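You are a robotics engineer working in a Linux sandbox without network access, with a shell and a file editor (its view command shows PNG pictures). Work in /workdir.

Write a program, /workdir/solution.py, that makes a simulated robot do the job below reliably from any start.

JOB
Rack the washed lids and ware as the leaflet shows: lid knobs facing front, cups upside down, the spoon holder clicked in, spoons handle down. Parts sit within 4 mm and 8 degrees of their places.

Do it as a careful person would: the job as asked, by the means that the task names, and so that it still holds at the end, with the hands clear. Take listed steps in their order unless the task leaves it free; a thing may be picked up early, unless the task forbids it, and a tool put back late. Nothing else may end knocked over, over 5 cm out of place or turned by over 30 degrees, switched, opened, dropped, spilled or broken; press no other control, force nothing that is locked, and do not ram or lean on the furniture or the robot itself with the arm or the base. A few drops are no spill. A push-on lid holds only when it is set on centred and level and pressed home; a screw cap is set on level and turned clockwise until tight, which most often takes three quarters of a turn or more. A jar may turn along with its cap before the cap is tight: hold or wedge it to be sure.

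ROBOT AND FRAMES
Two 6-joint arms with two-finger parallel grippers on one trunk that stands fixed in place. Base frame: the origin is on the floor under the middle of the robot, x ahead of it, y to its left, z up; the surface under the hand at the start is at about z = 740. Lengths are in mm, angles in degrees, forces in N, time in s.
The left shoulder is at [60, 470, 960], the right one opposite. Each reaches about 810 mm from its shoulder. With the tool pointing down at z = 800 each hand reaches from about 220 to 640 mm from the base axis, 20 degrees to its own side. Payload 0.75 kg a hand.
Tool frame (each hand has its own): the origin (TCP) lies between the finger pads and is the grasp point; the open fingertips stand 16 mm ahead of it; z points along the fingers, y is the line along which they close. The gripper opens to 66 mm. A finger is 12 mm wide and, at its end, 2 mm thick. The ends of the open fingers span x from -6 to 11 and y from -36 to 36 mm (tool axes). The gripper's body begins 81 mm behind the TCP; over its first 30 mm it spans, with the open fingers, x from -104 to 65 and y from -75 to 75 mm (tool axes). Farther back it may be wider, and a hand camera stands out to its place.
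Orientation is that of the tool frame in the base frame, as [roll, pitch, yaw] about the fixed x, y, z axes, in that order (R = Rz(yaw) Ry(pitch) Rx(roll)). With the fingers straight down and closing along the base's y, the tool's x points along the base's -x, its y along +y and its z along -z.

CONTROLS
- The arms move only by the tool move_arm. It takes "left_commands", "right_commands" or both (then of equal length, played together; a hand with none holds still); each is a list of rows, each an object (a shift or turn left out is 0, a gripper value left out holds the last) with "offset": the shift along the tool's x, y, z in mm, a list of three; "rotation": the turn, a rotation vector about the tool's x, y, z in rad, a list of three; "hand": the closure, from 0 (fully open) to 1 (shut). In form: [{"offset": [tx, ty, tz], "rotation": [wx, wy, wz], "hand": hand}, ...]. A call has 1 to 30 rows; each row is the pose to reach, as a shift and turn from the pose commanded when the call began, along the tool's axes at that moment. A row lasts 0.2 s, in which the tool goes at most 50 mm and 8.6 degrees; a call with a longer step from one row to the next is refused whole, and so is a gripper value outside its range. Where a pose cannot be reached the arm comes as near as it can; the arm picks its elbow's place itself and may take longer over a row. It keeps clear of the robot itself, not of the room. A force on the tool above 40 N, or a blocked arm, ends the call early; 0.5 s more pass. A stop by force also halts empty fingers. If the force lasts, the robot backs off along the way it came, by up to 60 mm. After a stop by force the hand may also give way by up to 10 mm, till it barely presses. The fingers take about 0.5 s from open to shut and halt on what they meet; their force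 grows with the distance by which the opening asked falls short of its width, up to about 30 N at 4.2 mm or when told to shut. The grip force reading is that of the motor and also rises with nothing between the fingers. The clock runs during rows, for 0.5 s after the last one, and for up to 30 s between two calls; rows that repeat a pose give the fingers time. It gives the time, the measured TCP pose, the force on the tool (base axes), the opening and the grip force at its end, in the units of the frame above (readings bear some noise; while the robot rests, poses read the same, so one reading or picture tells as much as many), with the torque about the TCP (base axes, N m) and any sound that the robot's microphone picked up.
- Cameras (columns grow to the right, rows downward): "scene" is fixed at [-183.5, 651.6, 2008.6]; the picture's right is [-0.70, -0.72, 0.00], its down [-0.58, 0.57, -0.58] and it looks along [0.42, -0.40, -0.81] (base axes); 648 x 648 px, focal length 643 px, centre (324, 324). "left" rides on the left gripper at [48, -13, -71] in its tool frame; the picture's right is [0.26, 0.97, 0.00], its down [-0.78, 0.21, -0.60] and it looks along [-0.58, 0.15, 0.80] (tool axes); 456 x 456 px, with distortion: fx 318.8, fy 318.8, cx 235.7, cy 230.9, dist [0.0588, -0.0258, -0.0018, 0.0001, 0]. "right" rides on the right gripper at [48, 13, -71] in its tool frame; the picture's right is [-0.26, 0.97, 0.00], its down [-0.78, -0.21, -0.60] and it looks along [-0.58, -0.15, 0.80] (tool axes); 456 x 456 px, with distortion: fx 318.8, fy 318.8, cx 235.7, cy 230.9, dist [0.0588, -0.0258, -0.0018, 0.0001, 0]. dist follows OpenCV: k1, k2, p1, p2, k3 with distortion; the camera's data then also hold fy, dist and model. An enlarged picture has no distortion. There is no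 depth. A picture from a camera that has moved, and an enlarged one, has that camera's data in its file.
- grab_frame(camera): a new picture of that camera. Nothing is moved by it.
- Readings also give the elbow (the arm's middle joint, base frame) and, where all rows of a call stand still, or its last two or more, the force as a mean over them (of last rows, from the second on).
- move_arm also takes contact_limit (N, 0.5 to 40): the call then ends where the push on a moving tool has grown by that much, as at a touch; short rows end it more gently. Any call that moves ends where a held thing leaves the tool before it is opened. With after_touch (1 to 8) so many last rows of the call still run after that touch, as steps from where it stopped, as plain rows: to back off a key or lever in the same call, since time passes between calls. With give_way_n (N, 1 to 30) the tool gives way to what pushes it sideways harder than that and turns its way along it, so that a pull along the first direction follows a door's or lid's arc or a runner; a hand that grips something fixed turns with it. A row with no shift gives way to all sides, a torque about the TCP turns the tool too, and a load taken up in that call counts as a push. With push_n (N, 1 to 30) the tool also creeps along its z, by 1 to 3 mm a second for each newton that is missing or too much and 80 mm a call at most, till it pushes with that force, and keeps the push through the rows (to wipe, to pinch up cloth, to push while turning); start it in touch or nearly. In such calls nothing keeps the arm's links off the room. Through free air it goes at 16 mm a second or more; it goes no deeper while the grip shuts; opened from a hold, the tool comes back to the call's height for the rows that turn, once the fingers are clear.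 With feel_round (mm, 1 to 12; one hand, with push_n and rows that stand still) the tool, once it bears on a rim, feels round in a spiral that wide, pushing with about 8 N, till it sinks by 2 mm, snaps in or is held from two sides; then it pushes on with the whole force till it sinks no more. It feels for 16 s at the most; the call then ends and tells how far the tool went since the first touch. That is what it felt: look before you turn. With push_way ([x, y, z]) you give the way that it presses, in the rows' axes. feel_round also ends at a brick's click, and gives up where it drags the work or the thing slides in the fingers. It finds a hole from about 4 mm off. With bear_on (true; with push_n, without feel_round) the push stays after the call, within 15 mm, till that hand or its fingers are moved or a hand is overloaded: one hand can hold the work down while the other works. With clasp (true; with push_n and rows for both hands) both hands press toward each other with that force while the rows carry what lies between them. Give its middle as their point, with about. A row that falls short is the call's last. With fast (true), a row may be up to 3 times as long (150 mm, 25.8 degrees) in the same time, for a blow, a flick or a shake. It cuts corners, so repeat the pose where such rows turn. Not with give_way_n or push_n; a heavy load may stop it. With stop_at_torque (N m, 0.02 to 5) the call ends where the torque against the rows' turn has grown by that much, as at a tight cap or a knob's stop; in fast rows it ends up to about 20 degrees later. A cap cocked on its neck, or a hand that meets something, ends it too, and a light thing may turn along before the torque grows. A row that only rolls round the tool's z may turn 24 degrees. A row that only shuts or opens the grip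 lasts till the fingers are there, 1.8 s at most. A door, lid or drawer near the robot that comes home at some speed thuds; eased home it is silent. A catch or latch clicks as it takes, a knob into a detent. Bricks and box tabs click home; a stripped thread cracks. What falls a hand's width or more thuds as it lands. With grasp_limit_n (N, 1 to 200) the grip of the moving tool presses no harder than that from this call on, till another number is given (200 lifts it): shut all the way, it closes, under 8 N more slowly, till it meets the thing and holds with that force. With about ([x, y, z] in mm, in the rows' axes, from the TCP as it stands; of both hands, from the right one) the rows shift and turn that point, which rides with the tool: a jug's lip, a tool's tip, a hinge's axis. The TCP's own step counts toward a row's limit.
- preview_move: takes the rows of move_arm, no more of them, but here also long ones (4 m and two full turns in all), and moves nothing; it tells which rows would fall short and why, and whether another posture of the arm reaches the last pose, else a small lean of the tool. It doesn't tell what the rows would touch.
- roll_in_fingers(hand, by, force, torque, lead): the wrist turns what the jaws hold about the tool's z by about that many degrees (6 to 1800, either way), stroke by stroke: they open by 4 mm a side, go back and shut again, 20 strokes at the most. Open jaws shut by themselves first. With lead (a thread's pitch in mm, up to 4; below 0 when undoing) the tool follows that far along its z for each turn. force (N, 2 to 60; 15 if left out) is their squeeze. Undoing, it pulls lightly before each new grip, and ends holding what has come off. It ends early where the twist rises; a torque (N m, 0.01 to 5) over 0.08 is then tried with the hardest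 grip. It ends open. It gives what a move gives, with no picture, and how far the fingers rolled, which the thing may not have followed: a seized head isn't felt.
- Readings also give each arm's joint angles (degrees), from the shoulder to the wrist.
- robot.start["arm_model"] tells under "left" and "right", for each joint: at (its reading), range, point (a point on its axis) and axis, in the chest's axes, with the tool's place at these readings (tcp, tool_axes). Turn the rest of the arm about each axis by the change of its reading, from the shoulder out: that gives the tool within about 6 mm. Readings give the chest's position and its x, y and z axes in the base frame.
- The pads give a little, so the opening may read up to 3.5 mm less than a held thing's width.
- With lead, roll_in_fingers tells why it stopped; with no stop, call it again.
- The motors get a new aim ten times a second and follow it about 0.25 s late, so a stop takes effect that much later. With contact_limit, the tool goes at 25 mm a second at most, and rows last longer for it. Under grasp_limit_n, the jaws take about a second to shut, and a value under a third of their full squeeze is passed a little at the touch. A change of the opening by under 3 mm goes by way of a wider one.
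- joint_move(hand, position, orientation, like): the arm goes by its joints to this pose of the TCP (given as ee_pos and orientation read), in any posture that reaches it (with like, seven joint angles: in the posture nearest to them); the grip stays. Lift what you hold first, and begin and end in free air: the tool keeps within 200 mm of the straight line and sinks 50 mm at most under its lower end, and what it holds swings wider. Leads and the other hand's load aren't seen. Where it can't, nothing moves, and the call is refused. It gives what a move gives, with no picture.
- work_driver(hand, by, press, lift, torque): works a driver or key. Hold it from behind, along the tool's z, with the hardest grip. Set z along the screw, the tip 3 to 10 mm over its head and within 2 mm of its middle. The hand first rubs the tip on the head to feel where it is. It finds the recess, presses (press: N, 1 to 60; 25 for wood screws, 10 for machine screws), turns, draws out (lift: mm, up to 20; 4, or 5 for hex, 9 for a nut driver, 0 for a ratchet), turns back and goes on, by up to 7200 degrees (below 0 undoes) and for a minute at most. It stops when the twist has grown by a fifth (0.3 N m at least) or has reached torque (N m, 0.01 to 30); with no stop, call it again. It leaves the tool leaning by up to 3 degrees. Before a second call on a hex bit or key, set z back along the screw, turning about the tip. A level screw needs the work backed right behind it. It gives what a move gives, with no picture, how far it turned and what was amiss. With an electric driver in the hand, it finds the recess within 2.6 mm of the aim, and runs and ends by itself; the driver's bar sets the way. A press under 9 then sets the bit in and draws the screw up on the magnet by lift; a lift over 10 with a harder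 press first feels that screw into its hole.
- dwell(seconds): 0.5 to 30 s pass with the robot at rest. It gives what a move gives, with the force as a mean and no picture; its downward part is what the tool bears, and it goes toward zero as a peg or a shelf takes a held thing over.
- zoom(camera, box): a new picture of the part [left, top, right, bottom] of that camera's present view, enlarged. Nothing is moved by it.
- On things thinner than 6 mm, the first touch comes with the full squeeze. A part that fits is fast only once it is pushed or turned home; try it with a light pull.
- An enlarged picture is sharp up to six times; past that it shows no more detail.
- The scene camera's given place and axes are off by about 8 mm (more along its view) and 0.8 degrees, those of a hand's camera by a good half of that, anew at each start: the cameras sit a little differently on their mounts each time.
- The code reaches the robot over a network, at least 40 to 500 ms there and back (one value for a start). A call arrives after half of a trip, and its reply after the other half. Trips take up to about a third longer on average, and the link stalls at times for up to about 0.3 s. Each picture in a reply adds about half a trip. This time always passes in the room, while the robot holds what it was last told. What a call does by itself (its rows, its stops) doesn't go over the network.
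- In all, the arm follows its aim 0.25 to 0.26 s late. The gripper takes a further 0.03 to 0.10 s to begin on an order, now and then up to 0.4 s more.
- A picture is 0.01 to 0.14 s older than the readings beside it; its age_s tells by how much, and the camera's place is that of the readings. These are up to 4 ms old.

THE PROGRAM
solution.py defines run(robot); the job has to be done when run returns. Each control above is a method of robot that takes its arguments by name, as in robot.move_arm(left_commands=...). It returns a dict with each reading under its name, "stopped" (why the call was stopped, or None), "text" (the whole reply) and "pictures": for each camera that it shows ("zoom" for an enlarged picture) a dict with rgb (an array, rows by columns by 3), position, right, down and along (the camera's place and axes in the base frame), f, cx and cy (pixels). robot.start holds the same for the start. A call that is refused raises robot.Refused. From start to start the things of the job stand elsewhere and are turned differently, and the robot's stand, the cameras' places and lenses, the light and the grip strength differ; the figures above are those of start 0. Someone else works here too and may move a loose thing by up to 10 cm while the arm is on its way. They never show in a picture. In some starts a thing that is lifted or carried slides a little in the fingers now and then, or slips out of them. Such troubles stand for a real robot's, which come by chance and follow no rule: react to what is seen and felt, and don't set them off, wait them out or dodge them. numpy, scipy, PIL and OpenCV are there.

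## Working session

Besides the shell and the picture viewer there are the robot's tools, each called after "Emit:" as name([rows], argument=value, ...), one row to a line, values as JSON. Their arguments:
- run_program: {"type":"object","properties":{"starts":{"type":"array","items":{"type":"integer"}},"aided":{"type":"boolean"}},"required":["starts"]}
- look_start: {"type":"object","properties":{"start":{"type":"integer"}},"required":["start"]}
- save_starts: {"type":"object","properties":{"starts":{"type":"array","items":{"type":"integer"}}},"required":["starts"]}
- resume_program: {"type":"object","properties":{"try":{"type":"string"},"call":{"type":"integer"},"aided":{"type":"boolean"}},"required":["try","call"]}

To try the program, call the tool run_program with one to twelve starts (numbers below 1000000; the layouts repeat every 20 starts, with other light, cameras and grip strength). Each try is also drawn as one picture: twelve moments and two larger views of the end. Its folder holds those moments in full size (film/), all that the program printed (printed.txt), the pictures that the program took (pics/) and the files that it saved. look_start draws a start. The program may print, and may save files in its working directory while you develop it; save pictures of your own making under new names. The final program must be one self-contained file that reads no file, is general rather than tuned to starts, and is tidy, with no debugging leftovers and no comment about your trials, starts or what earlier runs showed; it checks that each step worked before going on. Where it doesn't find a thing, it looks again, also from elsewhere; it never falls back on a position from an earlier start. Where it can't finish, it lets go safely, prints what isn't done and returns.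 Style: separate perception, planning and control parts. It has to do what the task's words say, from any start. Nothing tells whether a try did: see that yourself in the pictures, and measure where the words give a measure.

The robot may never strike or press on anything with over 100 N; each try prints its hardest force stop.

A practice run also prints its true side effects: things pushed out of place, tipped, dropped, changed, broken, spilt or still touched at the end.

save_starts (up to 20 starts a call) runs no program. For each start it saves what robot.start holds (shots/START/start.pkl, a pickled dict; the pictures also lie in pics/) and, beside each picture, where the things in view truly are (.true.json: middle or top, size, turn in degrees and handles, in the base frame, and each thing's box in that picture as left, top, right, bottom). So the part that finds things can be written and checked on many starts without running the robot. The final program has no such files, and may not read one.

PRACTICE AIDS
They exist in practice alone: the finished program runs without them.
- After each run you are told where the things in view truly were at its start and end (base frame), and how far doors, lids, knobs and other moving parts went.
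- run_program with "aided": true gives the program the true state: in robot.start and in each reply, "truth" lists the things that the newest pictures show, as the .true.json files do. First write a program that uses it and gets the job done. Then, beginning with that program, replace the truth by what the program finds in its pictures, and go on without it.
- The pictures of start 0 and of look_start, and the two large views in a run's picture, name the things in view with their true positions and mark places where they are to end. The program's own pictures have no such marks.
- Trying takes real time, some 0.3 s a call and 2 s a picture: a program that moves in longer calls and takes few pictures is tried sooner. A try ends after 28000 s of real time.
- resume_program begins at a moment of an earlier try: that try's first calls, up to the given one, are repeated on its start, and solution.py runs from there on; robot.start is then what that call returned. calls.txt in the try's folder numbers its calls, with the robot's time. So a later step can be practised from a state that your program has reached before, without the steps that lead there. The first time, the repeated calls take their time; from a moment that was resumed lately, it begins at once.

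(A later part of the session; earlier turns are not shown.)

```bash
cd /workdir/dev; cat src/50_planning.py
```

```text
# ======================================================================================================================
# Planning
# ======================================================================================================================

ROBOT_TABLE = Solids.box([-260, -620, 50], [178, 620, 96])
TRAY_RIMS = Solids.box([-500, -1500, -100], [1500, 1500, 15])
UNSEEN_THINGS = Solids.box([-500, -1500, -100], [1500, 1500, 110])
BEHIND_RACK = Solids.box([0, -225, 0], [20, 225, 310]).moved(shift(168) @ rot_y(23)) + Solids.box([345, -1500, 0], [500, 1500, 900]) \
    + Solids.box([-500, -1200, 0], [500, -980, 900])
CLOTHS = Solids.box([-180, 600, 0], [300, 900, 60])
JOINT_LEVERS = np.array([10.0, 10.0, 7.0, 3.5, 4.0, 2.5])  # about how far a degree moves the hand
PLAN_LOW, PLAN_HIGH = np.array([-120.0, -70, 22, -160, 11, -165]), np.array([120.0, 68, 150, 160, 114, 165])
PLAN_SLACK = np.array([8.0, 1.5, 5, 8, 5, 4])  # how far a correction may go beyond these


class Thing:
    """A piece of ware: where it was last seen, whether it is held or lost, and the place in the rack that it is meant for."""

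    def __init__(self, kind, pose):
        self.kind, self.shape, self.pose = kind, SHAPES[kind], pose
        self.first_pose, self.place = pose, None
        self.held, self.lost, self.snapped = False, False, False

    def points(self):
        """A few dozen points spread over it."""
        return apply(self.pose, self.shape.balls[::1 + len(self.shape.balls) // 40, :3])


class Room:
    """What is known to stand round the robot."""

    def __init__(self):
        self.rack = self.site = None  # where the rack stands, and where it stood at first
        self.things, self.surveyed = [], False
        self.level_patches = []  # middle and radius of each patch that a wide thing has lain on

    def missing(self, kind):
        return WARE[kind] - sum(thing.kind == kind for thing in self.things)

    def unassigned(self, kind):
        return [thing for thing in self.things if thing.kind == kind and not thing.place]

    def meant_for(self, place):
        return next((thing for thing in self.things if thing.place is place), None)

    def assign(self, thing, place):
        thing.place = place
        if thing.kind in LID_SIZES:
            self.level_patches.append((thing.pose[:3, 3].copy(), LID_SIZES[thing.kind][0]))

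    def loose_near(self, thing):
        """The things round one that are still waiting for their turn."""
        return [t for t in self.things if not t.place and norm(t.pose[:3, 3] - thing.pose[:3, 3]) < 260]

    def ware(self, without=()):
        return Solids.join(t.shape.solids.moved(t.pose) for t in self.things if not (t.held or t in without))

    def fixtures(self):
        if self.rack is None:
            return ROBOT_TABLE + BEHIND_RACK.moved(shift(440)).only([True, True, False])
        return ROBOT_TABLE + RACK.solids.moved(self.rack) + BEHIND_RACK.moved(self.site)

    def near_work(self, without=()):
        """What a hand must miss when it reaches down to a thing."""
        return self.fixtures() + self.ware(without)

    def on_the_way(self, without=()):
        """What a hand must miss on its way from one place to the next."""
        if not self.surveyed:
            return self.fixtures() + UNSEEN_THINGS
        return self.fixtures() + self.ware(without) + TRAY_RIMS + CLOTHS.moved(self.site)

    def in_rack(self, points):
        return (abs(apply(inverse(self.rack), points)[..., :2]) < [145, 185]).all(-1)

    def move_rack(self, pose):
        """Takes note that the rack has been pushed, and with it all that stands in it."""
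        for thing in self.things:
            if not thing.held and self.in_rack(thing.pose[:3, 3]):
                thing.pose = pose @ inverse(self.rack) @ thing.pose
        self.rack = pose

    def relief(self, spots, thing):
        """The height of what lies at some spots on the counter, but for one thing."""
        points, eye = np.c_[spots, np.zeros(len(spots))], np.r_[spots.mean(0), 1e5]
        solids = self.near_work([thing])
        tops = np.concatenate([eye[2] * (1 - solids.free_share(eye, part)) for part in np.array_split(points, 1 + len(points) // 2000)])
        return np.maximum(tops, np.where(self.in_rack(points), RACK_FLOOR, TRAY / 2))

    def ground(self, thing):
        """The height of the surface that a thing rests on: the rack's floor, a tray or the counter."""
        balls = move_balls(thing.pose, thing.shape.balls)
        if self.in_rack(thing.pose[:3, 3]):
            return RACK_FLOOR
        return TRAY if (balls[:, 2] - balls[:, 3]).min() > TRAY / 2 else 0.0

    def free_spots(self, thing):
        """Poses at which a thing can be stood for a while: where it was found, where a wide thing has lain, or in the rack."""
        radius = (norm(thing.shape.balls[:, :2], axis=1) + thing.shape.balls[:, 3]).max()
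        spots = [middle + way * (size - radius) for middle, size in self.level_patches if size > radius for way in circle(8)]
        if thing.kind in CUP_SIZES:
            spots += list(apply(self.rack, [(x, y, RACK_FLOOR) for x, y in [(-28, -30), (-28, -53)] + SHORT_PEGS]))
        poses = [thing.first_pose] + [shift(*spot) @ rot_z(heading(thing.first_pose)) for spot in spots if thing.kind != "spoon"]
        obstacles = self.ware([thing])
        return [pose for pose in poses if obstacles.gap(move_balls(pose, thing.shape.balls)) > 5]


class Body:
    """An arm's bulk in the world, with its fingers at one opening and perhaps a load: a shape and its pose in the tool frame."""

    def __init__(self, side, shoulder, opening, load=None):
        self.side, self.shoulder, self.opening, self.load = side, shoulder, opening, load
        loads = [move_balls(load[1], load[0].balls)] if load else []
        self.front = np.vstack([finger_balls(opening)] + loads)
        self.hand = hand_balls(side) + [0, 0, 0, 3]

    def holding(self, opening, load=None):
        return Body(self.side, self.shoulder, opening, load)

    def tool(self, joints):
        return self.shoulder @ tool_pose(joints)

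    def solve(self, tools, loosely=False):
        """The joints for tool poses; NaN where they are out of range."""
        joints, slack = solve_joints(inverse(self.shoulder) @ tools)[..., 0, :], PLAN_SLACK * loosely
        return np.where(((joints > PLAN_LOW - slack) & (joints < PLAN_HIGH + slack)).all(-1, keepdims=True), joints, np.nan)

    def line(self, start, end, step=8.0):
        """The joints along the straight way between two tool poses."""
        twist = to_twist(inverse(start) @ end)
        count = math.ceil(max(norm(twist[:3]), 3 * norm(twist[3:]), 1e-3) / step)
        return self.solve(between(start, end, np.linspace(0, 1, count + 1)), loosely=True)

    def limbs(self, links):
        base = self.shoulder[:3, 3]
        return [(base - 130 * EZ, base + 30 * EZ, 70)] + limb_ends(links)

    def solids(self, joints, with_load=True):
        links = self.shoulder @ link_poses(joints)
        parts = [Solids.rod(*limb) for limb in self.limbs(links)] + [hand_solids(self.opening).moved(links[6])]
        return Solids.join(parts + ([self.load[0].solids.moved(links[6] @ self.load[1])] if self.load and with_load else []))

    def gap(self, joints, obstacles):
        """The least distance from the obstacles and from the arm itself."""
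        links = self.shoulder @ link_poses(joints)
        limbs = self.limbs(links)
        front, hand = move_balls(links[6], self.front), move_balls(links[6], self.hand)
        arm = np.vstack([ball_chain(a, b, r + 4, r + 4, 2 + int(norm(b - a) / 45)) for a, b, r in limbs[2:]])
        own = Solids.join(Solids.rod(*limb) for limb in limbs[:4])
        return min(obstacles.gap(front, 40), obstacles.gap(hand, 40), obstacles.gap(arm, 40), TRAY_RIMS.gap(hand, 40),
                   own.gap(np.vstack([front, hand[self.hand[:, 2] > -140]]), 40) + 6)

    def least_gap(self, path, obstacles, enough=-np.inf):
        """The least gap along a path; the search ends at once when it falls to enough."""
        least = -np.inf if np.isnan(path).any() else np.inf
        for joints in path:
            if least <= enough:
                break
            least = min(least, self.gap(joints, obstacles))
        return least

    def free(self, start, end, obstacles, margin, end_margins):
        """Whether the straight join of two postures keeps a margin, which may be smaller towards either end."""
        length, done = travel_length(start, end), 0.0
        while done < length:
            gap = self.gap(start + (end - start) * done / length, obstacles)
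            wanted = min(margin, end_margins[0] + 0.12 * max(done - 20, 0), end_margins[1] + 0.12 * max(length - done - 20, 0))
            if gap < wanted:
                return False
            done += max(gap - wanted / 2, 5.0)
        return True

    def is_low(self, joints):
        """Whether the fingers or their load are as low as the ware on the counter."""
        return move_balls(self.tool(joints), self.front)[:, 2].min() < 105


def travel_length(start, end):
    return norm((end - start) * JOINT_LEVERS, axis=-1)


def strain(joints):
    """How near a posture comes to the ends of the joints' ranges: 0 when well inside, NaN when outside."""
    room = np.minimum(joints - PLAN_LOW, PLAN_HIGH - joints)
    return (np.maximum(1 - room / [18, 8, 18, 18, 14, 18], 0) ** 2).sum(-1)


def plan_path(body, start, goal, obstacles, margin):
    """Postures from start to goal whose straight joins keep clear of the obstacles and rather high up, or None."""
    ends = {k: body.gap(joints, obstacles) - 1.5 for k, joints in enumerate((start, goal))}
    if not (body.is_low(start) or body.is_low(goal)) and body.free(start, goal, obstacles, margin, ends):
        return [start, goal]
    random = np.random.default_rng(0)
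    nodes = [start, goal]
    for joints, height, back in itertools.product((start, goal, (start + goal) / 2), (30, 80, 150, 220), (0, 60)):
        nodes.append(body.solve(shift(z=height) @ body.tool(joints) @ shift(z=-back)))
    for spread in (0, 12, 25, 40):
        around = between_joints(start, goal, random.uniform(size=30 if spread else 0)) + [0, -spread / 2, 0, 0, 0, 0]
        nodes += list(np.clip(around + random.normal(size=around.shape) * spread, PLAN_LOW, PLAN_HIGH))
        nodes = nodes[:2] + [n for n in nodes[2:] if not np.isnan(n).any() and body.gap(n, obstacles) > margin]
        low = np.array([body.is_low(node) for node in nodes], float)
        lengths = travel_length(np.array(nodes)[:, None], np.array(nodes)) * (1 + low + low[:, None]) + 60
        checked = set()
        for _ in range(150):
            before = csgraph.dijkstra(lengths, indices=1, return_predecessors=True)[1]
            if before[0] < 0:
                break
            route = [0]
            while route[-1] != 1:
                route.append(before[route[-1]])
            for i, j in set(zip(route, route[1:])) - checked:
                if not body.free(nodes[i], nodes[j], obstacles, margin, [ends.get(k, margin) for k in (i, j)]):
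                    lengths[i, j] = lengths[j, i] = np.inf
                    break
                checked.add((i, j))
            else:
                return [nodes[i] for i in route]
    return None


def between_joints(start, end, shares):
    return start + np.multiply.outer(shares, end - start)


def viewpoints(body, target, distances, elevations, rolls=(0,)):
    """Postures in which the hand's camera sees a point between the open fingers, and where the camera then is."""
    mount = camera_mount(body.side)
    sight = frame(mount[:3, 3], [-0.48, -0.13 * MIRROR[body.side], 0.87], EX)
    azimuth, elevation, roll, distance = grid(range(-180, 180, 15), elevations, rolls, distances).T
    eyes = shift(*target) @ rot_z(azimuth) @ rot_y(90 + elevation) @ rot_z(roll)
    eyes[:, :3, 3] -= distance[:, None] * eyes[:, :3, 2]
    joints = body.solve(eyes @ inverse(sight))
    reached = ~np.isnan(joints[:, 0])
    return joints[reached], eyes[reached, :3, 3]


def clearest_view(body, lens, postures, costs, points, screens, obstacles, margin):
    """The index of the free posture for which its cost and the share of the points that it does not see are least."""
    least, best = np.inf, None
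    for index in np.argsort(costs)[:250]:
        if costs[index] >= least:
            break
        tool = body.tool(postures[index])
        camera = Camera(lens, tool @ camera_mount(body.side), hand_solids(body.opening).moved(tool))
        cost = costs[index] + 3 * (1 - camera.sees(points, screens).mean())
        if cost < least and body.gap(postures[index], obstacles) >= margin:
            least, best = cost, index
    return best


def above(tool, ground):
    """A tool pose, raised as far as is needed to keep the fingertips out of the ground."""
    corners = apply(tool, grid([-2.5, 7.5], [0], [FINGERTIP]))
    return shift(z=max(ground - corners[:, 2].min(), 0)) @ tool


def lowest_points(points):
    """Of the points of a thing that is let down, those that go in first."""
    return points[points[:, 2] < points[:, 2].min() + 12]


def steps_down(start, end):
    return np.linspace(start, end, math.ceil((start - end) / 9) + 2)[1:]


def rest_postures(side):
    """Postures with the hand drawn in and high up."""
    return np.array([[waist * MIRROR[side], lean, 112, 0, 92, 0] for waist in (0, -25, 25, -50, -75) for lean in (-38, -52)], float)


def telling_postures(calibration, side, postures, now):
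    """The postures in the order of how much a sight of the rack from them would tell, less a little for the way there."""
    noise = np.array([0.6] * 3 + [0.1] * 3)
    slopes = np.array([calibration.slopes(side, joints - calibration.offsets(side)) for joints in postures]) / noise[:, None]
    gains = np.linalg.slogdet(np.eye(6) + slopes @ calibration.covariance @ np.swapaxes(slopes, 1, 2))[1]
    return np.argsort(travel_length(now, postures) / 2500 - gains / gains.max() * 2)
```

```bash
cd /workdir/dev; cat src/60_control.py
```

```text
# ======================================================================================================================
# Control
# ======================================================================================================================

HELD_UP = 7.0  # a tool that stays this far above its aim is resting on something


class Setback(Exception):
    """A step did not work."""


def order(robot, control, **arguments):
    try:
        return getattr(robot, control)(**arguments)
    except robot.Refused as refusal:
        raise Setback(f"{control} was refused: {refusal}") from None


def joint_readings(reply, side):
    angles, sign = reply[side + "_joint angles"], MIRROR[side]
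    return np.array([sign * angles[0], angles[1], angles[3], sign * angles[4], angles[5], sign * angles[6]], float)


class Arm:
    """Moves one arm in the world frame. Its joints are soft and have friction, so their aims lead the angles wanted."""

    def __init__(self, robot, side, calibration):
        self.robot, self.side, self.calibration = robot, side, calibration
        self.hold = None
        self.snapped = False  # whether something has been heard to snap home
        self.read(robot.start)
        self.forget_aim()

    def forget_aim(self):
        """After a stop the aim is only roughly known: it is about where the arm stands."""
        self.aim, self.push, self.trim, self.adrift = self.readings, np.zeros(6), np.zeros(6), True

    def read(self, reply):
        self.reply, self.width = reply, reply[self.side + "_width"]
        self.snapped |= any(sound in str(reply.get("heard")) for sound in ("snap", "click"))
        pose = shift(*reply[self.side + "_ee_pos"])
        pose[:3, :3] = Rotation.from_euler("xyz", reply[self.side + "_orientation"], degrees=True).as_matrix()
        self.readings = nearest_joints(inverse(shoulder_pose(self.side)) @ pose, joint_readings(reply, self.side))

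    @property
    def thing(self):
        return self.hold.thing if self.hold else None

    @property
    def joints(self):
        return self.readings + self.calibration.offsets(self.side)

    @property
    def body(self):
        load = (self.thing.shape, self.hold.pose) if self.hold else None
        return Body(self.side, self.calibration.shoulder(self.side), self.width, load)

    @property
    def tool(self):
        return self.calibration.shoulder(self.side) @ tool_pose(self.joints)

    def lead(self, joints, push):
        """The aims at which the joints come to these angles when pushed in these directions."""
        torques = gravity_torques(joints)
        sag = torques * [0, 0.13, 0.13, 0.5, 0.15, 0] + [0, 0.2, 0, 0, 0, 0]
        friction = np.array([0.12, 0.3 + 0.07 * abs(torques[1]), 0.4, 0.18, 0.16, 0.12])
        return joints - self.calibration.offsets(self.side) - sag + push * friction + self.trim

    def take_command(self):
        """Gives the arm an aim where it stands, so that later rows have a known pose to count from."""
        self.push, self.trim = np.zeros(6), np.zeros(6)
        aim = self.lead(self.joints, self.push)
        pose, sign = shoulder_pose(self.side) @ tool_pose(aim), MIRROR[self.side]
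        self.read(order(
            self.robot, "joint_move", hand=self.side, position=pose[:3, 3].tolist(),
            orientation=(Rotation.from_matrix(pose[:3, :3]).as_euler("xyz") / DEG).tolist(),
            like=[float(a) for a in (sign * aim[0], aim[1], 0, aim[2], sign * aim[3], aim[4], sign * aim[5])]))
        self.aim, self.adrift = aim, False

    def play(self, aims):
        """Sends joint aims, one for each row."""
        for first in range(0, len(aims), 30):
            part = aims[first:first + 30]
            twists = to_twist(inverse(tool_pose(self.aim)) @ tool_pose(part))
            rows = [{"offset": t[:3].tolist(), "rotation": (t[3:] * DEG).tolist()} for t in twists]
            self.read(order(self.robot, "move_arm", **{self.side + "_commands": rows}))
            self.aim, stop = part[-1], self.reply["stopped"] or "out of reach" * ("out of reach" in self.reply["text"])
            if stop:
                self.forget_aim()
            self.mind_load()
            if stop:
                raise Setback(f"the {self.side} arm was stopped: {stop}")

    def mind_load(self):
        """Keeps a held thing's pose up to date, and notices when the fingers have closed on nothing."""
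        thing = self.thing
        if thing:
            thing.pose = self.tool @ self.hold.pose
            if self.width < 1.2 or "left the tool" in str(self.reply.get("stopped")):
                self.hold, thing.held, thing.lost = None, False, True
                thing.pose[2, 3] = min(thing.pose[2, 3], thing.first_pose[2, 3])
                raise Setback(f"the {thing.kind} has slipped out of the {self.side} hand")

    def follow(self, path):
        """Passes through postures, one for each row."""
        if np.isnan(path).any():
            raise Setback(f"the {self.side} arm cannot reach that far")
        aims, last = [], self.joints
        for joints in path:
            moving = abs(joints - last) * JOINT_LEVERS > 0.45
            self.push, last = np.where(moving, np.sign(joints - last), self.push), np.where(moving, joints, last)
            aims.append(self.lead(joints, self.push))
        easing = math.ceil(travel_length(self.aim, aims[0]) / 16)
        self.play(np.vstack([between_joints(self.aim, aims[0], np.arange(1, easing) / easing), aims]))

    def travel(self, corners, step=None):
        """Goes through postures in straight joins, easing off at each. A row is at most step millimetres long."""
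        if self.adrift:
            self.take_command()
        step = step or (24.0 if self.hold else 38.0)
        path = []
        for start, end in zip(corners, corners[1:]):
            tools = tool_pose(between_joints(start, end, np.linspace(0, 1, 13)))
            twists = to_twist(inverse(tools[:-1]) @ tools[1:])
            count = math.ceil(12 * max(norm(twists[:, :3], axis=1).max(), 5.5 * norm(twists[:, 3:], axis=1).max(), 0.1) / step)
            speeds = np.r_[0.25, 0.6, np.ones(max(count - 1, 0)), 0.6, 0.25]
            path += list(between_joints(start, end, np.cumsum(speeds) / speeds.sum()))
        self.trim = self.trim / 2
        self.follow(np.array(path))

    def slide(self, tool, step=8.0):
        """Takes the tool along a straight line."""
        self.follow(self.body.line(self.tool, tool, step)[1:])

    def miss(self, tool, points):
        """How far points that ride with the tool are from where they would be at this tool pose."""
        return apply(self.tool, points) - apply(tool, points)

    def steer(self, tool):
        """Trims the aims by what the joints now lack of a tool pose."""
        errors = np.nan_to_num(self.body.solve(tool, loosely=True) - self.joints)
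        self.trim = np.clip(self.trim + np.where(errors * self.push > 0, 0.65, 0.35) * errors, -1.0, 1.0)

    def settle(self, tool, tolerance=1.0, points=np.zeros((1, 3)), weights=(1, 1, 1), tries=12):
        """Goes to a tool pose and corrects the aim till the points are within the tolerance; gives how far off they stay."""
        for attempt in range(tries + 1):
            miss = norm(self.miss(tool, points) * weights, axis=1).max()
            if miss < tolerance * max(1, attempt / 6) or attempt == tries:
                return miss
            if attempt:
                self.steer(tool)
            self.slide(tool)

    def let_down(self, tool, heights, points, most_lag=HELD_UP):
        """Goes down through heights over a tool pose, steering at each, and gives the height at which it ends or is held up."""
        self.snapped = False
        for height in heights:
            self.follow(self.body.solve(shift(z=height) @ tool, loosely=True)[None])
            lag = self.miss(shift(z=height) @ tool, points)[:, 2].mean()
            if lag > most_lag or self.snapped:
                break
            self.steer(shift(z=height + lag * (0.2 if height > 4 else 1.0)) @ tool)
        return height + lag

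    def bed(self, tool, height, points, tolerance=0.7):
        """Aims at a height over a tool pose that makes the load bear lightly, and shifts it till it is right over that pose."""
        for attempt in range(10):
            self.follow(self.body.solve(shift(z=height) @ tool, loosely=True)[None])
            miss = self.miss(tool, points).mean(0)
            if norm(miss[:2]) < tolerance * max(1, attempt / 4) or self.snapped:
                break
            self.steer(shift(z=miss[2]) @ tool)
        return miss[2]

    def ease(self):
        """Stops pressing: brings the aim back to where the arm stands."""
        self.push, self.trim = np.zeros(6), np.zeros(6)
        self.follow(self.joints[None])

    def pause(self):
        """Lets things come to rest, and takes fresh readings."""
        self.read(order(self.robot, "dwell", seconds=0.5))
        self.mind_load()

    def set_opening(self, opening):
        if opening == 0 or abs(opening - self.width) > 1:
            hand = float(np.clip(1 - opening / FULL_OPENING, 0, 1))
            self.read(order(self.robot, "move_arm", **{self.side + "_commands": [{"hand": hand}]}))
            if self.reply["stopped"]:
                self.forget_aim()


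class Cameras:
    """Takes pictures and gives them their true poses."""

    def __init__(self, robot, calibration, arms):
        self.robot, self.calibration, self.arms = robot, calibration, arms
        self.lenses = robot.start["pictures"]
        self.scene_pose, self.scene_trusted = calibration.trunk() @ camera_pose(self.lenses["scene"]), False

    def blockers(self, name, without=None):
        """The robot as it stands, but for one held thing."""
        return Solids.join([ROBOT_TABLE] + [arm.body.solids(arm.joints, arm.thing is not without) for arm in self.arms.values()])

    def camera(self, name, without=None):
        pose = self.scene_pose if name == "scene" else self.calibration.camera(name, self.arms[name].readings)
        return Camera(self.lenses[name], pose, self.blockers(name, without))

    def take(self, name, points=None, border=0.0, without=None):
        """A view from a camera, enlarged to some points with a border of so many millimetres if they are given."""
        camera = self.camera(name, without)
        half = np.inf
        if points is not None:
            pixels = np.clip(camera.project(points), 0, camera.size)
            half = max(np.ptp(pixels, axis=0).max() / 2 + border * camera.focal / norm(points.mean(0) - camera.eye), camera.size[0] / 11)
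        if half < 0.42 * camera.size[0]:
            middle = np.clip((pixels.min(0) + pixels.max(0)) / 2, half + 1, camera.size - half - 1).astype(int)
            box = [int(v) for v in np.r_[middle - int(half), middle + int(half)]]
            picture = order(self.robot, "zoom", camera=name, box=box)["pictures"]["zoom"]
        else:
            picture = order(self.robot, "grab_frame", camera=name)["pictures"][name]
        if name == "scene":
            return View(picture, self.scene_pose, camera.blockers)
        arm = self.arms[name]
        arm.readings = nearest_joints(inverse(shoulder_pose(name)) @ camera_pose(picture) @ inverse(camera_mount(name)), arm.readings)
        return View(picture, self.calibration.camera(name, arm.readings), camera.blockers)
```

```bash
cd /workdir/dev; sed -n 1,300p src/70_job.py
```

```text
# ======================================================================================================================
# The job
# ======================================================================================================================

RACK_REGION = grid(range(300, 700, 60), range(-400, 300, 60), [30])  # where it may stand
SIDE_AREAS = {"left": (-230, 330, 180, 700), "right": (-290, 300, -720, -180)}  # x from, x to, y from, y to in the rack's frame
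LIKELY_WARE = {"left": (*LID_SIZES, "tumbler"), "right": ("plate", "holder", "bowl", "spoon")}  # where to look first
SEARCH_STEPS = [(0, 0), (0, 0), (-0.8, 0), (0.8, 0), (0, 0.8), (0, -0.8), (-1.4, 0.8), (1.4, -0.8), (-1.4, -0.8), (1.4, 0.8)]
FINGER_END = np.array([[PAD_MIDDLE, 0, FINGERTIP]])
TROUBLES = (Setback, ValueError, cv2.error)  # a step that did not work, or a picture or a posture that makes no sense


class Cell:
    """The robot in its room: moves that keep clear of things, and looks at them."""

    def __init__(self, robot):
        self.calibration, self.room = Calibration(), Room()
        self.arms = {side: Arm(robot, side, self.calibration) for side in SIDES}
        self.cameras = Cameras(robot, self.calibration, self.arms)
        self.inspection = []  # the views of what was let go last

    def obstacles(self, side):
        partner = self.arms[other(side)]
        return self.room.on_the_way() + partner.body.solids(partner.joints).grown(8)

    def go(self, side, joints, margin=28.0):
        """Takes an arm to a posture, with less of a margin only where there is no other way."""
        arm = self.arms[side]
        if np.isnan(joints).any():
            raise Setback(f"the {side} arm cannot reach that far")
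        if travel_length(arm.joints, joints) > 10:
            paths = (plan_path(arm.body, arm.joints, joints, self.obstacles(side), share * margin) for share in (1.0, 0.6, 0.3))
            corners = next(filter(None, paths), None)
            if corners is None:
                raise Setback(f"the {side} arm finds no free way")
            arm.travel(corners)

    def rest(self, side, points):
        """Draws an arm back to where it hides least of some points from the scene camera."""
        arm, postures = self.arms[side], rest_postures(side)
        hidden = [arm.body.solids(joints).grown(15).hide(self.cameras.scene_pose[:3, 3], points).mean() for joints in postures]
        self.go(side, postures[np.argmin(hidden + travel_length(arm.joints, postures) / 20000)])

    def work_area(self):
        """Points spread over the rack, or over where it may stand."""
        return RACK_REGION if self.room.rack is None else apply(self.room.rack, RACK_POINTS)

    def withdraw(self, side):
        """Takes a hand away from whatever it is near: a load goes straight up, empty fingers go back along themselves."""
        arm = self.arms[side]
        for _ in range(3):
            if arm.body.gap(arm.joints, self.obstacles(side)) < 12:
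                arm.ease()
                line = arm.body.line(arm.tool, shift(z=28) @ arm.tool if arm.hold else arm.tool @ shift(z=-25))[1:]
                raised = arm.joints - np.outer([0.8, 1.6, 2.4], [0, 1, 0, 0, 0, 0])
                arm.follow(raised if np.isnan(line).any() else line)

    def recover(self, trouble):
        """After a step has gone wrong: finds out what the hands still hold, and gets them clear."""
        print(f"Trouble: {trouble}.")
        empty_first = sorted(SIDES, key=lambda side: bool(self.arms[side].hold))
        for step, side in itertools.product((self.feel, self.withdraw, self.stand_by), empty_first):
            try:
                step(side)
            except TROUBLES as further:
                print(f"Trouble: {further}.")

    def feel(self, side):
        self.arms[side].pause()

    def stand_by(self, side):
        if not self.arms[side].hold:
            self.rest(side, self.work_area())

    def persist(self, step, *arguments):
        """Does a step, and tries again if it goes wrong."""
        for _ in range(2):
            try:
                return step(*arguments)
            except TROUBLES as trouble:
                self.recover(trouble)
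        return step(*arguments)

    def find_rack(self):
        """Gives the rack a first rough place, from the scene camera or else from a hand."""
        for side in SIDES:
            self.rest(side, RACK_REGION)
        for name in ("scene",) + SIDES:
            if name != "scene":
                postures, _ = viewpoints(self.arms[name].body, RACK_REGION.mean(0), [480], [60, 75])
                self.go(name, postures[np.nanargmin(strain(postures))], 40.0)
            view = self.cameras.take(name, RACK_REGION if name == "scene" else None, 40)
            found = [rough_rack(shift(x, y), view) for x, y in grid([430, 550], [-260, -130, 0, 130])]
            pose = max(found, key=lambda pair: pair[0])[1]
            fit = sight_rack(pose, view, 1.5 if name == "scene" else 8.0)
            if fit.support > 0.55 and fit.seen > 0.3:
                self.calibration.first_rack = self.room.rack = self.room.site = pose
                return
            if name != "scene":
                self.rest(name, RACK_REGION)
        raise Setback("the rack was not found")

    def calibrate(self, side):
        """Looks at the rack from many sides till the arm's errors are known."""
        arm, calibration = self.arms[side], self.calibration
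        postures, _ = viewpoints(arm.body, apply(self.room.rack, [10, 20, 30]), [290, 370], [32, 48, 64, 80], [-100, -50, 0, 50, 100])
        postures = postures[strain(postures) < 0.5]
        postures = postures[np.random.default_rng(0).permutation(len(postures))[:160]]
        sightings = 0
        for _ in range(16):
            margin = 38.0 if sightings < 2 else 20.0
            obstacles = self.obstacles(side)
            for index in telling_postures(calibration, side, postures, arm.joints):
                camera = Camera(self.cameras.lenses[side], arm.body.tool(postures[index]) @ camera_mount(side),
                                ROBOT_TABLE + hand_solids(arm.width).moved(arm.body.tool(postures[index])))
                if camera.sees(self.work_area()).mean() > 0.65 and arm.body.gap(postures[index], obstacles) > margin:
                    break
            else:
                break
            self.go(side, postures[index], max(margin, 28.0))
            postures = np.delete(postures, index, 0)
            view = self.cameras.take(side)
            fit = sight_rack(self.room.rack, view, np.clip(2.5 * calibration.doubt(side, arm.readings), 1.0, 15.0))
            if fit.support > 0.58:
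                calibration.add(side, arm.readings, inverse(fit.pose) @ view.pose, fit.covariance)
                self.room.rack = self.room.site = calibration.rack()
                sightings += 1
            if sightings >= 9:
                break
        self.stand_by(side)
        if sightings < 5:
            raise Setback(f"the {side} hand does not see the rack well enough")

    def calibrate_scene_camera(self):
        view = self.cameras.take("scene", self.work_area(), 40)
        fit = sight_rack(self.room.rack, view, 3.0)
        self.cameras.scene_trusted = fit.support > 0.55 and fit.seen > 0.3
        if self.cameras.scene_trusted:
            self.cameras.scene_pose = self.room.rack @ inverse(fit.pose) @ view.pose

    def overlook(self, side, points, distances, count=1, earlier=(), subject=None, keep_out=Solids(), zoom=True):
        """Views of some points from an arm's camera, each as clear and from as new a direction as can be."""
        arm, partner, target, views = self.arms[side], self.arms[other(side)], points.mean(0), []
        obstacles = self.obstacles(side) + keep_out.grown(18)
        if not arm.hold and arm.body.holding(FULL_OPENING).gap(arm.joints, obstacles) > 4:
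            arm.set_opening(FULL_OPENING)
        postures, eyes = viewpoints(arm.body, target, distances, [25, 40, 54, 66, 78] if subject else [42, 54, 66, 78], [-35, 0, 35])
        ways, earlier = unit(eyes - target), [unit(view.eye - target) for view in earlier]
        screens = self.room.near_work([subject]) + partner.body.solids(partner.joints, partner.thing is not subject)
        for _ in range(count):
            likeness = np.max([abs(ways @ way) for way in earlier], 0) if earlier else 0.0
            costs = strain(postures) + travel_length(arm.joints, postures) / 4000 + norm(eyes - target, axis=1) / 800
            costs += 1.5 * likeness ** 3 + 2.0 * (likeness > 0.97) - (0.0 if subject else 0.8) * ways[:, 2]
            index = clearest_view(arm.body, self.cameras.lenses[side], postures, costs, points, screens, obstacles, 24.0)
            if index is None:
                break
            self.go(side, postures[index])
            views.append(self.cameras.take(side, points if zoom else None, 35, subject))
            earlier.append(ways[index])
        return views

    def scene_views(self, points, border, subject=None):
        """The scene camera's view of some points, if it can see them."""
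        if self.cameras.scene_trusted and self.cameras.camera("scene", subject).sees(points).mean() > 0.2:
            return [self.cameras.take("scene", points, border, subject)]
        return []

    def survey(self, side, kinds):
        """Finds what is still missing of some kinds of ware, on one side of the rack."""
        x0, x1, y0, y1 = SIDE_AREAS[side]
        points = apply(self.room.site, grid(np.linspace(x0, x1, 5), np.linspace(y0, y1, 5), [30]))
        self.rest(side, points)
        views = self.scene_views(points, 10)
        for parts in ((points[:15], points[10:]), (points[0::5], points[4::5], points[20:]), (points[1::5], points[3::5])):
            for part in parts:
                views += self.overlook(side, part, [340, 400], 2 if len(part) > 5 else 1, zoom=False)
            chart = Chart(views, self.room.site @ shift(x0 - 60, y0 - 40), (x1 - x0 + 100, y1 - y0 + 80))
            for kind in filter(self.room.missing, kinds):
                self.room.things += [Thing(kind, pose) for pose in find_things(kind, self.room.missing(kind), chart, self.room.near_work())]
            if not any(map(self.room.missing, kinds)):
                break
        self.stand_by(side)

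    def prepare(self):
        """Finds the rack, the robot's own errors and the ware."""
        self.persist(self.find_rack)
        for side in SIDES:
            self.persist(self.calibrate, side)
        self.calibrate_scene_camera()
        for side in SIDES:
            self.persist(self.survey, side, LIKELY_WARE[side])
        for side in SIDES:
            if any(map(self.room.missing, LIKELY_WARE[other(side)])):
                self.persist(self.survey, side, LIKELY_WARE[other(side)])
        self.room.surveyed = True

    def check_rack(self):
        """Makes sure that the rack has not been pushed. If it has, the step has to be planned anew."""
        for view in self.scene_views(self.work_area(), 110):
            pose = find_pushed_rack(self.room.rack, view, self.room.ware())
            if pose is not None:
                self.room.move_rack(pose)
                raise Setback("the rack has been pushed")

    def sight(self, thing, views):
        """Updates a resting thing's pose, and tells whether the views show it there or near by. The first view is the newest."""
        fit = fit_unmoved(thing.kind, thing.pose, views, self.room.near_work([thing]))
        margin = RACKED_MARGIN if self.room.in_rack(thing.pose[:3, 3]) else 0.06
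        if convincing(thing.kind, fit, margin) and fit.supports.get(0, 1.0) > LEAST_SUPPORT.get(thing.kind, USUAL_SUPPORT) + margin - 0.16:
            thing.pose = fit.pose
            return True
        return False

    def track(self, thing, views):
        """Looks for a standing thing round its last place, and tells whether it was found."""
        corner = shift(thing.pose[0, 3] - 220, thing.pose[1, 3] - 220)
        poses = find_things(thing.kind, 1, Chart(views, corner, (440, 440)), self.room.near_work([thing]))
        thing.pose = poses[0] if poses else thing.pose
        return bool(poses)

    def look_over(self, side, thing):
        """Finds a resting thing anew, and its neighbours with it, since someone may have moved them."""
        earlier = self.scene_views(thing.points(), 40)
        views = self.overlook(side, thing.points(), [240, 300], 1, subject=thing, zoom=False) + earlier
        moved = [t for t in self.room.loose_near(thing) if is_gone(t.kind, t.pose, views[:1], self.room.near_work([t]))]
        if moved or not self.sight(thing, views):
            views = self.overlook(side, thing.points(), [320, 380], 2, zoom=False) + self.scene_views(thing.points(), 150)
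            thing.lost = not (self.sight(thing, views) or self.track(thing, views))
            for neighbour in moved:
                self.track(neighbour, views)
        if thing.lost:
            raise Setback(f"the {thing.kind} is not where it was")
        return views

    def seek(self, thing):
        """Looks for a thing that has been moved or has fallen, from ever more sides and ever farther off."""
        middle, views = thing.pose[:3, 3] * [1, 1, 0], []
        sides = sorted(SIDES, key=lambda side: norm(shoulder_pose(side)[:2, 3] - middle[:2]))
        for side, reach in zip(sides + sides[:1], (150, 150, 300)):
            points = middle + grid(*2 * [np.linspace(-0.7 * reach, 0.7 * reach, 4)], [25])
            for arm_side in SIDES:
                self.rest(arm_side, points)
            views += self.scene_views(points, 60) + self.overlook(side, points, [150 + reach, 230 + reach], 3, views, zoom=False)
            pose = find_lost(thing.kind, thing.pose, views, reach, lambda spots: self.room.relief(spots, thing), self.room.near_work([thing]))
            if pose is not None:
                thing.pose, thing.lost = pose, False
                return True
        return False

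    def check_grip(self, side, views, free=True, spread=GRIP_SPREAD):
        """Measures how a held thing sits in the fingers, and tells whether the views show it. It cannot swing unless it is free."""
        arm, hold = self.arms[side], self.arms[side].hold
        pads = arm.tool @ shift(PAD_MIDDLE, 0, 8)
        pose = find_held(hold.thing.kind, arm.tool @ hold.pose, pads, views, self.room.near_work(), spread, free)
        if pose is not None:
            hold.pose, hold.thing.pose = inverse(arm.tool) @ pose, pose
        return pose is not None

    def glance(self, side, thing):
        """Views of a thing that is at one hand: from that hand and from the scene camera."""
        return [self.cameras.take(side, without=thing)] + self.scene_views(thing.points(), 25, thing)

    def watch(self, side, thing, tools=(), earlier=()):
        """The same views, and one from the other hand, which goes to where it sees the thing and is clear of some tool poses."""
        arm, views = self.arms[side], self.glance(side, thing)
        postures = [arm.joints] + [arm.body.solve(tool, loosely=True) for tool in tools]
        keep_out = Solids.join(arm.body.solids(joints) for joints in postures if not np.isnan(joints).any())
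        return views + self.overlook(other(side), thing.points(), [230, 320, 420], 1, [views[0], *earlier], thing, keep_out)

    def watch_again(self, side, thing):
        """Views from both hands as they stand; the scene camera stands in if the other hand does not see the thing."""
        points = thing.points()
        if self.cameras.camera(other(side), thing).sees(points, self.room.near_work([thing])).mean() < 0.2:
            return self.glance(side, thing)
        return [self.cameras.take(side, without=thing), self.cameras.take(other(side), points, 25, thing)]

    def inspect(self, side, thing, place):
        """Measures how a thing has come to rest. If it is not seen, or not as its place asks, a further view has to agree."""
        views, others = self.watch(side, thing), self.room.near_work([thing])
        pose = find_released(thing.kind, thing.pose, views, others)
        if pose is None or place and not place.holds(inverse(self.room.rack) @ pose, neatly=True):
            views += self.overlook(side, thing.points(), [220, 300], 1, views, thing)
            pose = find_released(thing.kind, thing.pose, views, others)
        self.inspection, thing.lost = views, pose is None
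        thing.pose = thing.pose if thing.lost else pose

    def review(self):
        """Looks the whole rack over, in case a later step has upset an earlier one."""
        for side in SIDES:
            self.stand_by(side)
        self.check_rack()
        views = self.scene_views(self.work_area(), 90)
        for side in SIDES:
            views += self.overlook(side, self.work_area() + 30 * EZ, [300, 360], 2, views, zoom=False)
            self.stand_by(side)
        for thing in [thing for thing in self.room.things if thing.place and not thing.lost]:
            fit = Fit(thing.shape, thing.pose, LOOSE_SPREAD / 2, views, self.room.near_work([thing]))
            if convincing(thing.kind, fit, RACKED_MARGIN, 1.0):
```

```bash
cd /workdir/dev; sed -n 300,600p src/70_job.py
```

```text
            if convincing(thing.kind, fit, RACKED_MARGIN, 1.0):
                thing.pose = fit.pose
            thing.lost = fit.seen > 1.0 and not convincing(thing.kind, fit, -0.15)


class Job(Cell):
    """Carries the things to their places."""

    def bodies(self):
        return {side: arm.body for side, arm in self.arms.items()}

    def carrier(self, thing):
        return next((side for side, arm in self.arms.items() if arm.thing is thing), None)

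    def station(self, thing, place):
        return Station(self.room.rack @ place.aims, self.room.near_work([thing]), place.rise, place.costs, place)

    def seated(self, thing, neatly=False):
        return not (thing.held or thing.lost) and thing.place.holds(inverse(self.room.rack) @ thing.pose, neatly)

    def filled(self, place):
        thing = self.room.meant_for(place)
        return bool(thing) and self.seated(thing) and (thing.kind != "holder" or thing.snapped)

    def berth(self, thing):
        """The station at which a thing rests. One that is in or at its place has to be raised till it comes free."""
        near = norm(apply(inverse(self.room.rack), thing.pose[:3, 3]) - thing.place.pose[:3, 3]) < 30
        return Station(thing.pose, self.room.near_work([thing]), thing.place.rise if near else LIFT)

    def approach(self, side, thing, start, end):
        """Brings an open hand in front of a thing, looks once more, and gives the grip to take."""
        arm, giver = self.arms[side], self.carrier(thing)
        views, doubted = self.inspection if giver or self.seated(thing) else self.look_over(side, thing), None
        for _ in range(5):
            expected = thing.pose
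            obstacles = start.obstacles if giver else self.room.near_work([thing])
            grip = plan_transfer(arm.body, GRIPS[thing.kind], [Station(expected, obstacles, start.rise), end])
            if grip.tools is None:
                raise Setback(f"the {side} hand finds no grip on the {thing.kind}")
            arm.set_opening(grip.opening)
            self.go(side, arm.body.solve(grip.tools[0] @ shift(z=-BACK_OFF)))
            if giver:
                if not self.check_grip(giver, self.glance(giver, thing) + [self.cameras.take(side, without=thing)]):
                    raise Setback(f"the {thing.kind} is not seen in the {giver} hand")
            elif not self.sight(thing, [self.cameras.take(side)] + views):
                if doubted is None or norm(doubted[:3, 3] - expected[:3, 3]) > 4:
                    views, doubted = self.look_over(side, thing), expected
                    continue
            tool = thing.pose @ inverse(expected) @ grip.tools[0]
            if norm(tool[:3, 3] - grip.tools[0][:3, 3]) < 6:
                return (tool if giver else above(tool, self.room.ground(thing) - 0.5)), grip
        raise Setback(f"the {thing.kind} does not stay where it is")

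    def reach(self, side, tool):
        """Brings the open fingers in along their own axis."""
        arm = self.arms[side]
        for back in (14.0, 5.0):
            arm.slide(tool @ shift(z=-back))
            arm.steer(tool @ shift(z=-back))
        if arm.settle(tool, 1.0, FINGER_END) > 3.5:
            raise Setback(f"the {side} hand does not get to its grip")

    def pick(self, side, thing, start, end):
        """Takes a thing up, or over from the other hand, in a grip that serves at two stations."""
        arm, giver = self.arms[side], self.carrier(thing)
        tool, grip = self.approach(side, thing, start, end)
        self.reach(side, tool)
        arm.set_opening(0.0)
        width = arm.width
        if not max(grip.width - 5.0, 1.2) < width < grip.width + 2.5:
            arm.set_opening(grip.opening)
            raise Setback(f"the fingers closed to {width:.0f} mm, which is not the {thing.kind}")
        arm.hold, thing.held, thing.snapped = Hold(thing, inverse(tool) @ thing.pose, width, grip.opening), True, False
        if giver:
            self.let_go(giver)
        else:
            arm.slide(shift(z=start.rise) @ tool)
        if start.rise > 20:
            self.check_grip(side, self.glance(side, thing))

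    def let_go(self, side):
        arm, hold = self.arms[side], self.arms[side].hold
        tool, arm.hold = arm.tool, None
        hold.thing.held = self.carrier(hold.thing) is not None
        arm.set_opening(hold.opening)
        arm.slide(tool @ shift(z=-BACK_OFF))

    def carry(self, side, station):
        """Takes a held thing to just over a station, and gives the pose that it is to have there."""
        arm = self.arms[side]
        transfer = plan_transfer(arm.body, arm.hold.grips(), [station])
        if transfer.tools is None:
            raise Setback(f"the {side} hand cannot put the {arm.thing.kind} down as it holds it")
        self.go(side, arm.body.solve(shift(z=station.rise) @ transfer.tools[0]))
        return transfer.tools[0] @ arm.hold.pose

    def take_aim(self, side, goal, station, views, free):
        """Measures anew how a thing is held. That has to be known before it goes in, and to leave the hand room at its goal."""
        arm, hold = self.arms[side], self.arms[side].hold
        planned = goal @ inverse(hold.pose)
        if not self.check_grip(side, views, free) and free:
            if not self.check_grip(side, self.watch(side, hold.thing, [planned, planned @ shift(z=-BACK_OFF)], views)):
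                self.put_away(side)
                raise Setback(f"the {hold.thing.kind} was not seen in the {side} hand")
        tool = goal @ inverse(hold.pose)
        if abs(to_twist(inverse(planned) @ tool)).max() > 4 and station.crowding(arm.body, tool, hold.width, hold.opening) == np.inf:
            raise Setback(f"the {hold.thing.kind} has slid in the {side} hand")

    def seen_caught(self, side, place):
        """Whether the holder has caught on its bracket and given way in the fingers, which the arm does not feel."""
        thing = self.arms[side].thing
        if not place or thing.kind != "holder":
            return False
        fit = Fit(thing.shape, thing.pose, LOOSE_SPREAD, self.watch_again(side, thing), self.room.near_work())
        return convincing(thing.kind, fit) and not place.holds(inverse(self.room.rack) @ fit.pose)

    def set_down(self, side, goal, station):
        """Lets a held thing down to a pose. Where it catches on the way or misses, it is raised, looked at and tried again."""
        arm, hold, place = self.arms[side], self.arms[side].hold, station.place
        entry, (deepest, seated), press = (place.entry, place.depths, place.press) if place else (6.0, (-np.inf, 5.0), 0.0)
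        foot = apply(inverse(goal), lowest_points(apply(goal, hold.thing.shape.balls[:, :3])))

        def aim(aside):
            return shift(*aside, 0) @ goal @ inverse(hold.pose), apply(hold.pose, foot)

        tool, height = aim((0, 0))[0], station.rise
        passage = [tool, tool @ shift(z=-BACK_OFF)]
        views = self.watch(side, hold.thing, passage)
        self.take_aim(side, goal, station, views, height > entry)
        for attempt, aside in enumerate(SEARCH_STEPS):
            tool, points = aim(aside)
            arm.settle(shift(z=height) @ tool, 0.8 if height <= entry + 4 else 1.2, points, (1, 1, 0.3))
            if height > entry + 4:
                height = arm.let_down(tool, steps_down(height, entry), points)
                if height < entry + HELD_UP:
                    self.check_grip(side, self.watch_again(side, hold.thing), False, SLIDE_SPREAD)
                    (tool, points), height = aim(aside), entry
                    arm.settle(shift(z=entry) @ tool, 0.8, points, (1, 1, 0.3))
            if height <= entry + 4:
                height = arm.let_down(tool, steps_down(height, max(seated - 4.5, 0.3)), points)
                centred = norm(arm.miss(tool, points).mean(0)[:2]) < 2.0
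                if press and height < (entry if centred else seated) and not arm.snapped:
                    height = arm.bed(tool, (height if height > 1.5 else 0.0) - press, points)
            missed = height < deepest
            if height < seated and not missed and (arm.snapped or not self.seen_caught(side, place)):
                hold.thing.snapped = arm.snapped
                return
            arm.ease()
            height = station.rise if missed else entry if height < entry + 2 else min(height + 10, station.rise)
            arm.slide(shift(z=height + 1) @ tool)
            if missed or attempt % 2 == 0:
                views = self.watch(side, hold.thing, passage, views) if missed or attempt > 2 else self.watch_again(side, hold.thing)
                self.take_aim(side, goal, station, views, height > entry)
        raise Setback(f"the {hold.thing.kind} does not go down into its place")

    def put_away(self, side):
        """Lets a held thing down by feel, on a free spot if the hand can get to one, and lets go of it."""
        arm, thing = self.arms[side], self.arms[side].thing
        self.withdraw(side)
        station = Station(self.room.free_spots(thing) + [thing.first_pose], self.room.near_work([thing]), 70.0)
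        if plan_transfer(arm.body, arm.hold.grips(), [station]).tools is not None:
            self.carry(side, station)
        height = move_balls(arm.tool, arm.body.front)[:, 2].min()
        arm.let_down(shift(z=-height) @ arm.tool, steps_down(height, -4.0), FINGER_END)
        arm.ease()
        self.let_go(side)
        thing.lost = True

    def click_in(self, thing):
        """Presses on the holder's middle till it snaps into its seat."""
        station = Station(self.room.rack @ thing.place.pose, self.room.near_work([thing]), 20.0)
        presses = {side: plan_transfer(body, HOLDER_PRESSES, [station]) for side, body in self.bodies().items()}
        side = min(SIDES, key=lambda name: presses[name].cost)
        if presses[side].tools is None:
            raise Setback("no hand reaches the holder's middle")
        arm, tool = self.arms[side], presses[side].tools[0]
        self.rest(other(side), thing.points())
        arm.set_opening(0.0)
        self.go(side, arm.body.solve(shift(z=35) @ tool))
        arm.settle(shift(z=14) @ tool, 1.2, FINGER_END)
        arm.let_down(tool, np.arange(8, -34, -4), FINGER_END, 45.0)
        thing.snapped = arm.snapped
        arm.ease()
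        arm.slide(shift(z=40) @ tool)
        arm.set_opening(FULL_OPENING)
        self.inspect(side, thing, thing.place)
        thing.snapped |= self.seated(thing) and thing.pose[2, 3] < RACK_FLOOR + 1.5

    def move_on(self, thing):
        """Takes a thing one leg on: to its place, or to where it can be taken anew."""
        target = self.station(thing, thing.place)
        side, end = plan_leg(self.bodies(), {name: arm.hold for name, arm in self.arms.items()}, self.room, thing, target)
        if side is None:
            if thing.held:
                self.put_away(self.carrier(thing))
            thing.lost = True
            raise Setback(f"there is no way to bring the {thing.kind} to its place")
        self.rest(other(side), thing.points())
        if not thing.held:
            self.pick(side, thing, self.berth(thing), end)
        self.check_rack()
        goal = self.carry(side, end)
        if end.taker:
            self.pick(other(side), thing, end.taker, target)
            self.rest(side, thing.points())
            side, end = other(side), target
            goal = self.carry(side, end)
        self.set_down(side, goal, end)
        self.let_go(side)
        self.inspect(side, thing, end.place)

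    def touch_up(self, thing):
        """Sets a thing down anew that is seated but askew, if a hand has the room for that."""
        side, start, end = plan_touch_up(self.bodies(), self.room, thing)
        if side:
            self.rest(other(side), thing.points())
            self.check_rack()
            self.pick(side, thing, start, end)
            self.set_down(side, self.carry(side, end) if end.rise > end.place.entry else end.poses[0], end)
            self.let_go(side)
            self.inspect(side, thing, end.place)

    def choose(self, place):
        """The thing for a place: of those that are left, the nearest. One that was not found before is looked for again."""
        for side in SIDES:
            if not (self.room.meant_for(place) or self.room.unassigned(place.kind)):
                self.persist(self.survey, side, [place.kind])
        if not self.room.meant_for(place) and self.room.unassigned(place.kind):
            self.room.assign(min(self.room.unassigned(place.kind), key=lambda thing: thing.pose[0, 3]), place)
        return self.room.meant_for(place)

    def fill(self, place):
        """Brings a thing to a place, leg by leg. After a setback it goes on from where the thing then is."""
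        thing, setbacks, touch_ups = self.choose(place), 0, 0
        for _ in range(14 if thing else 0):
            try:
                if thing.lost and not self.seek(thing):
                    return
                if not self.seated(thing):
                    self.move_on(thing)
                elif thing.kind == "holder" and not thing.snapped:
                    self.click_in(thing)
                elif touch_ups < 4 and not self.seated(thing, neatly=True):
                    touch_ups += 1
                    self.touch_up(thing)
                else:
                    return
            except TROUBLES as trouble:
                self.recover(trouble)
                setbacks += 1
                if setbacks == 6:
                    break
        self.free_hands()

    def free_hands(self):
        for side in SIDES:
            if self.arms[side].hold:
                self.persist(self.put_away, side)

    def work_through(self, places):
        """Fills the places that are still empty, in their order. Spoons need their holder."""
        for place in places:
            blocked = place.kind == "spoon" and not all(self.filled(seat) for seat in places if seat.kind == "holder")
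            if not (self.filled(place) or blocked):
                self.fill(place)

    def finish(self):
        """Lets go of whatever is held and takes the hands clear."""
        self.free_hands()
        for side in SIDES:
            self.persist(self.stand_by, side)

    def report(self, places):
        undone = [f"{place.kind} in {place.name}" for place in places if not self.filled(place)]
        print("Not done: " + ", ".join(undone) + "." if undone else "All the ware is in the rack.")
        for place in filter(self.filled, places):
            *_, lean, turn = abs(place.misfit(inverse(self.room.rack) @ self.room.meant_for(place).pose))
            if max(lean, turn) > 8:
                print(f"The {place.kind} in {place.name} " + (f"leans by {lean:.0f}" if lean > turn else f"is turned by {turn:.0f}") + " degrees.")


def run(robot):
    job, places = Job(robot), leaflet_places()
    try:
        try:
            job.prepare()
            job.work_through(places)
            job.persist(job.review)
            job.work_through(places)
        finally:
            job.finish()
    except TROUBLES as trouble:
        print(f"Given up: {trouble}.")
    job.report(places)
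```

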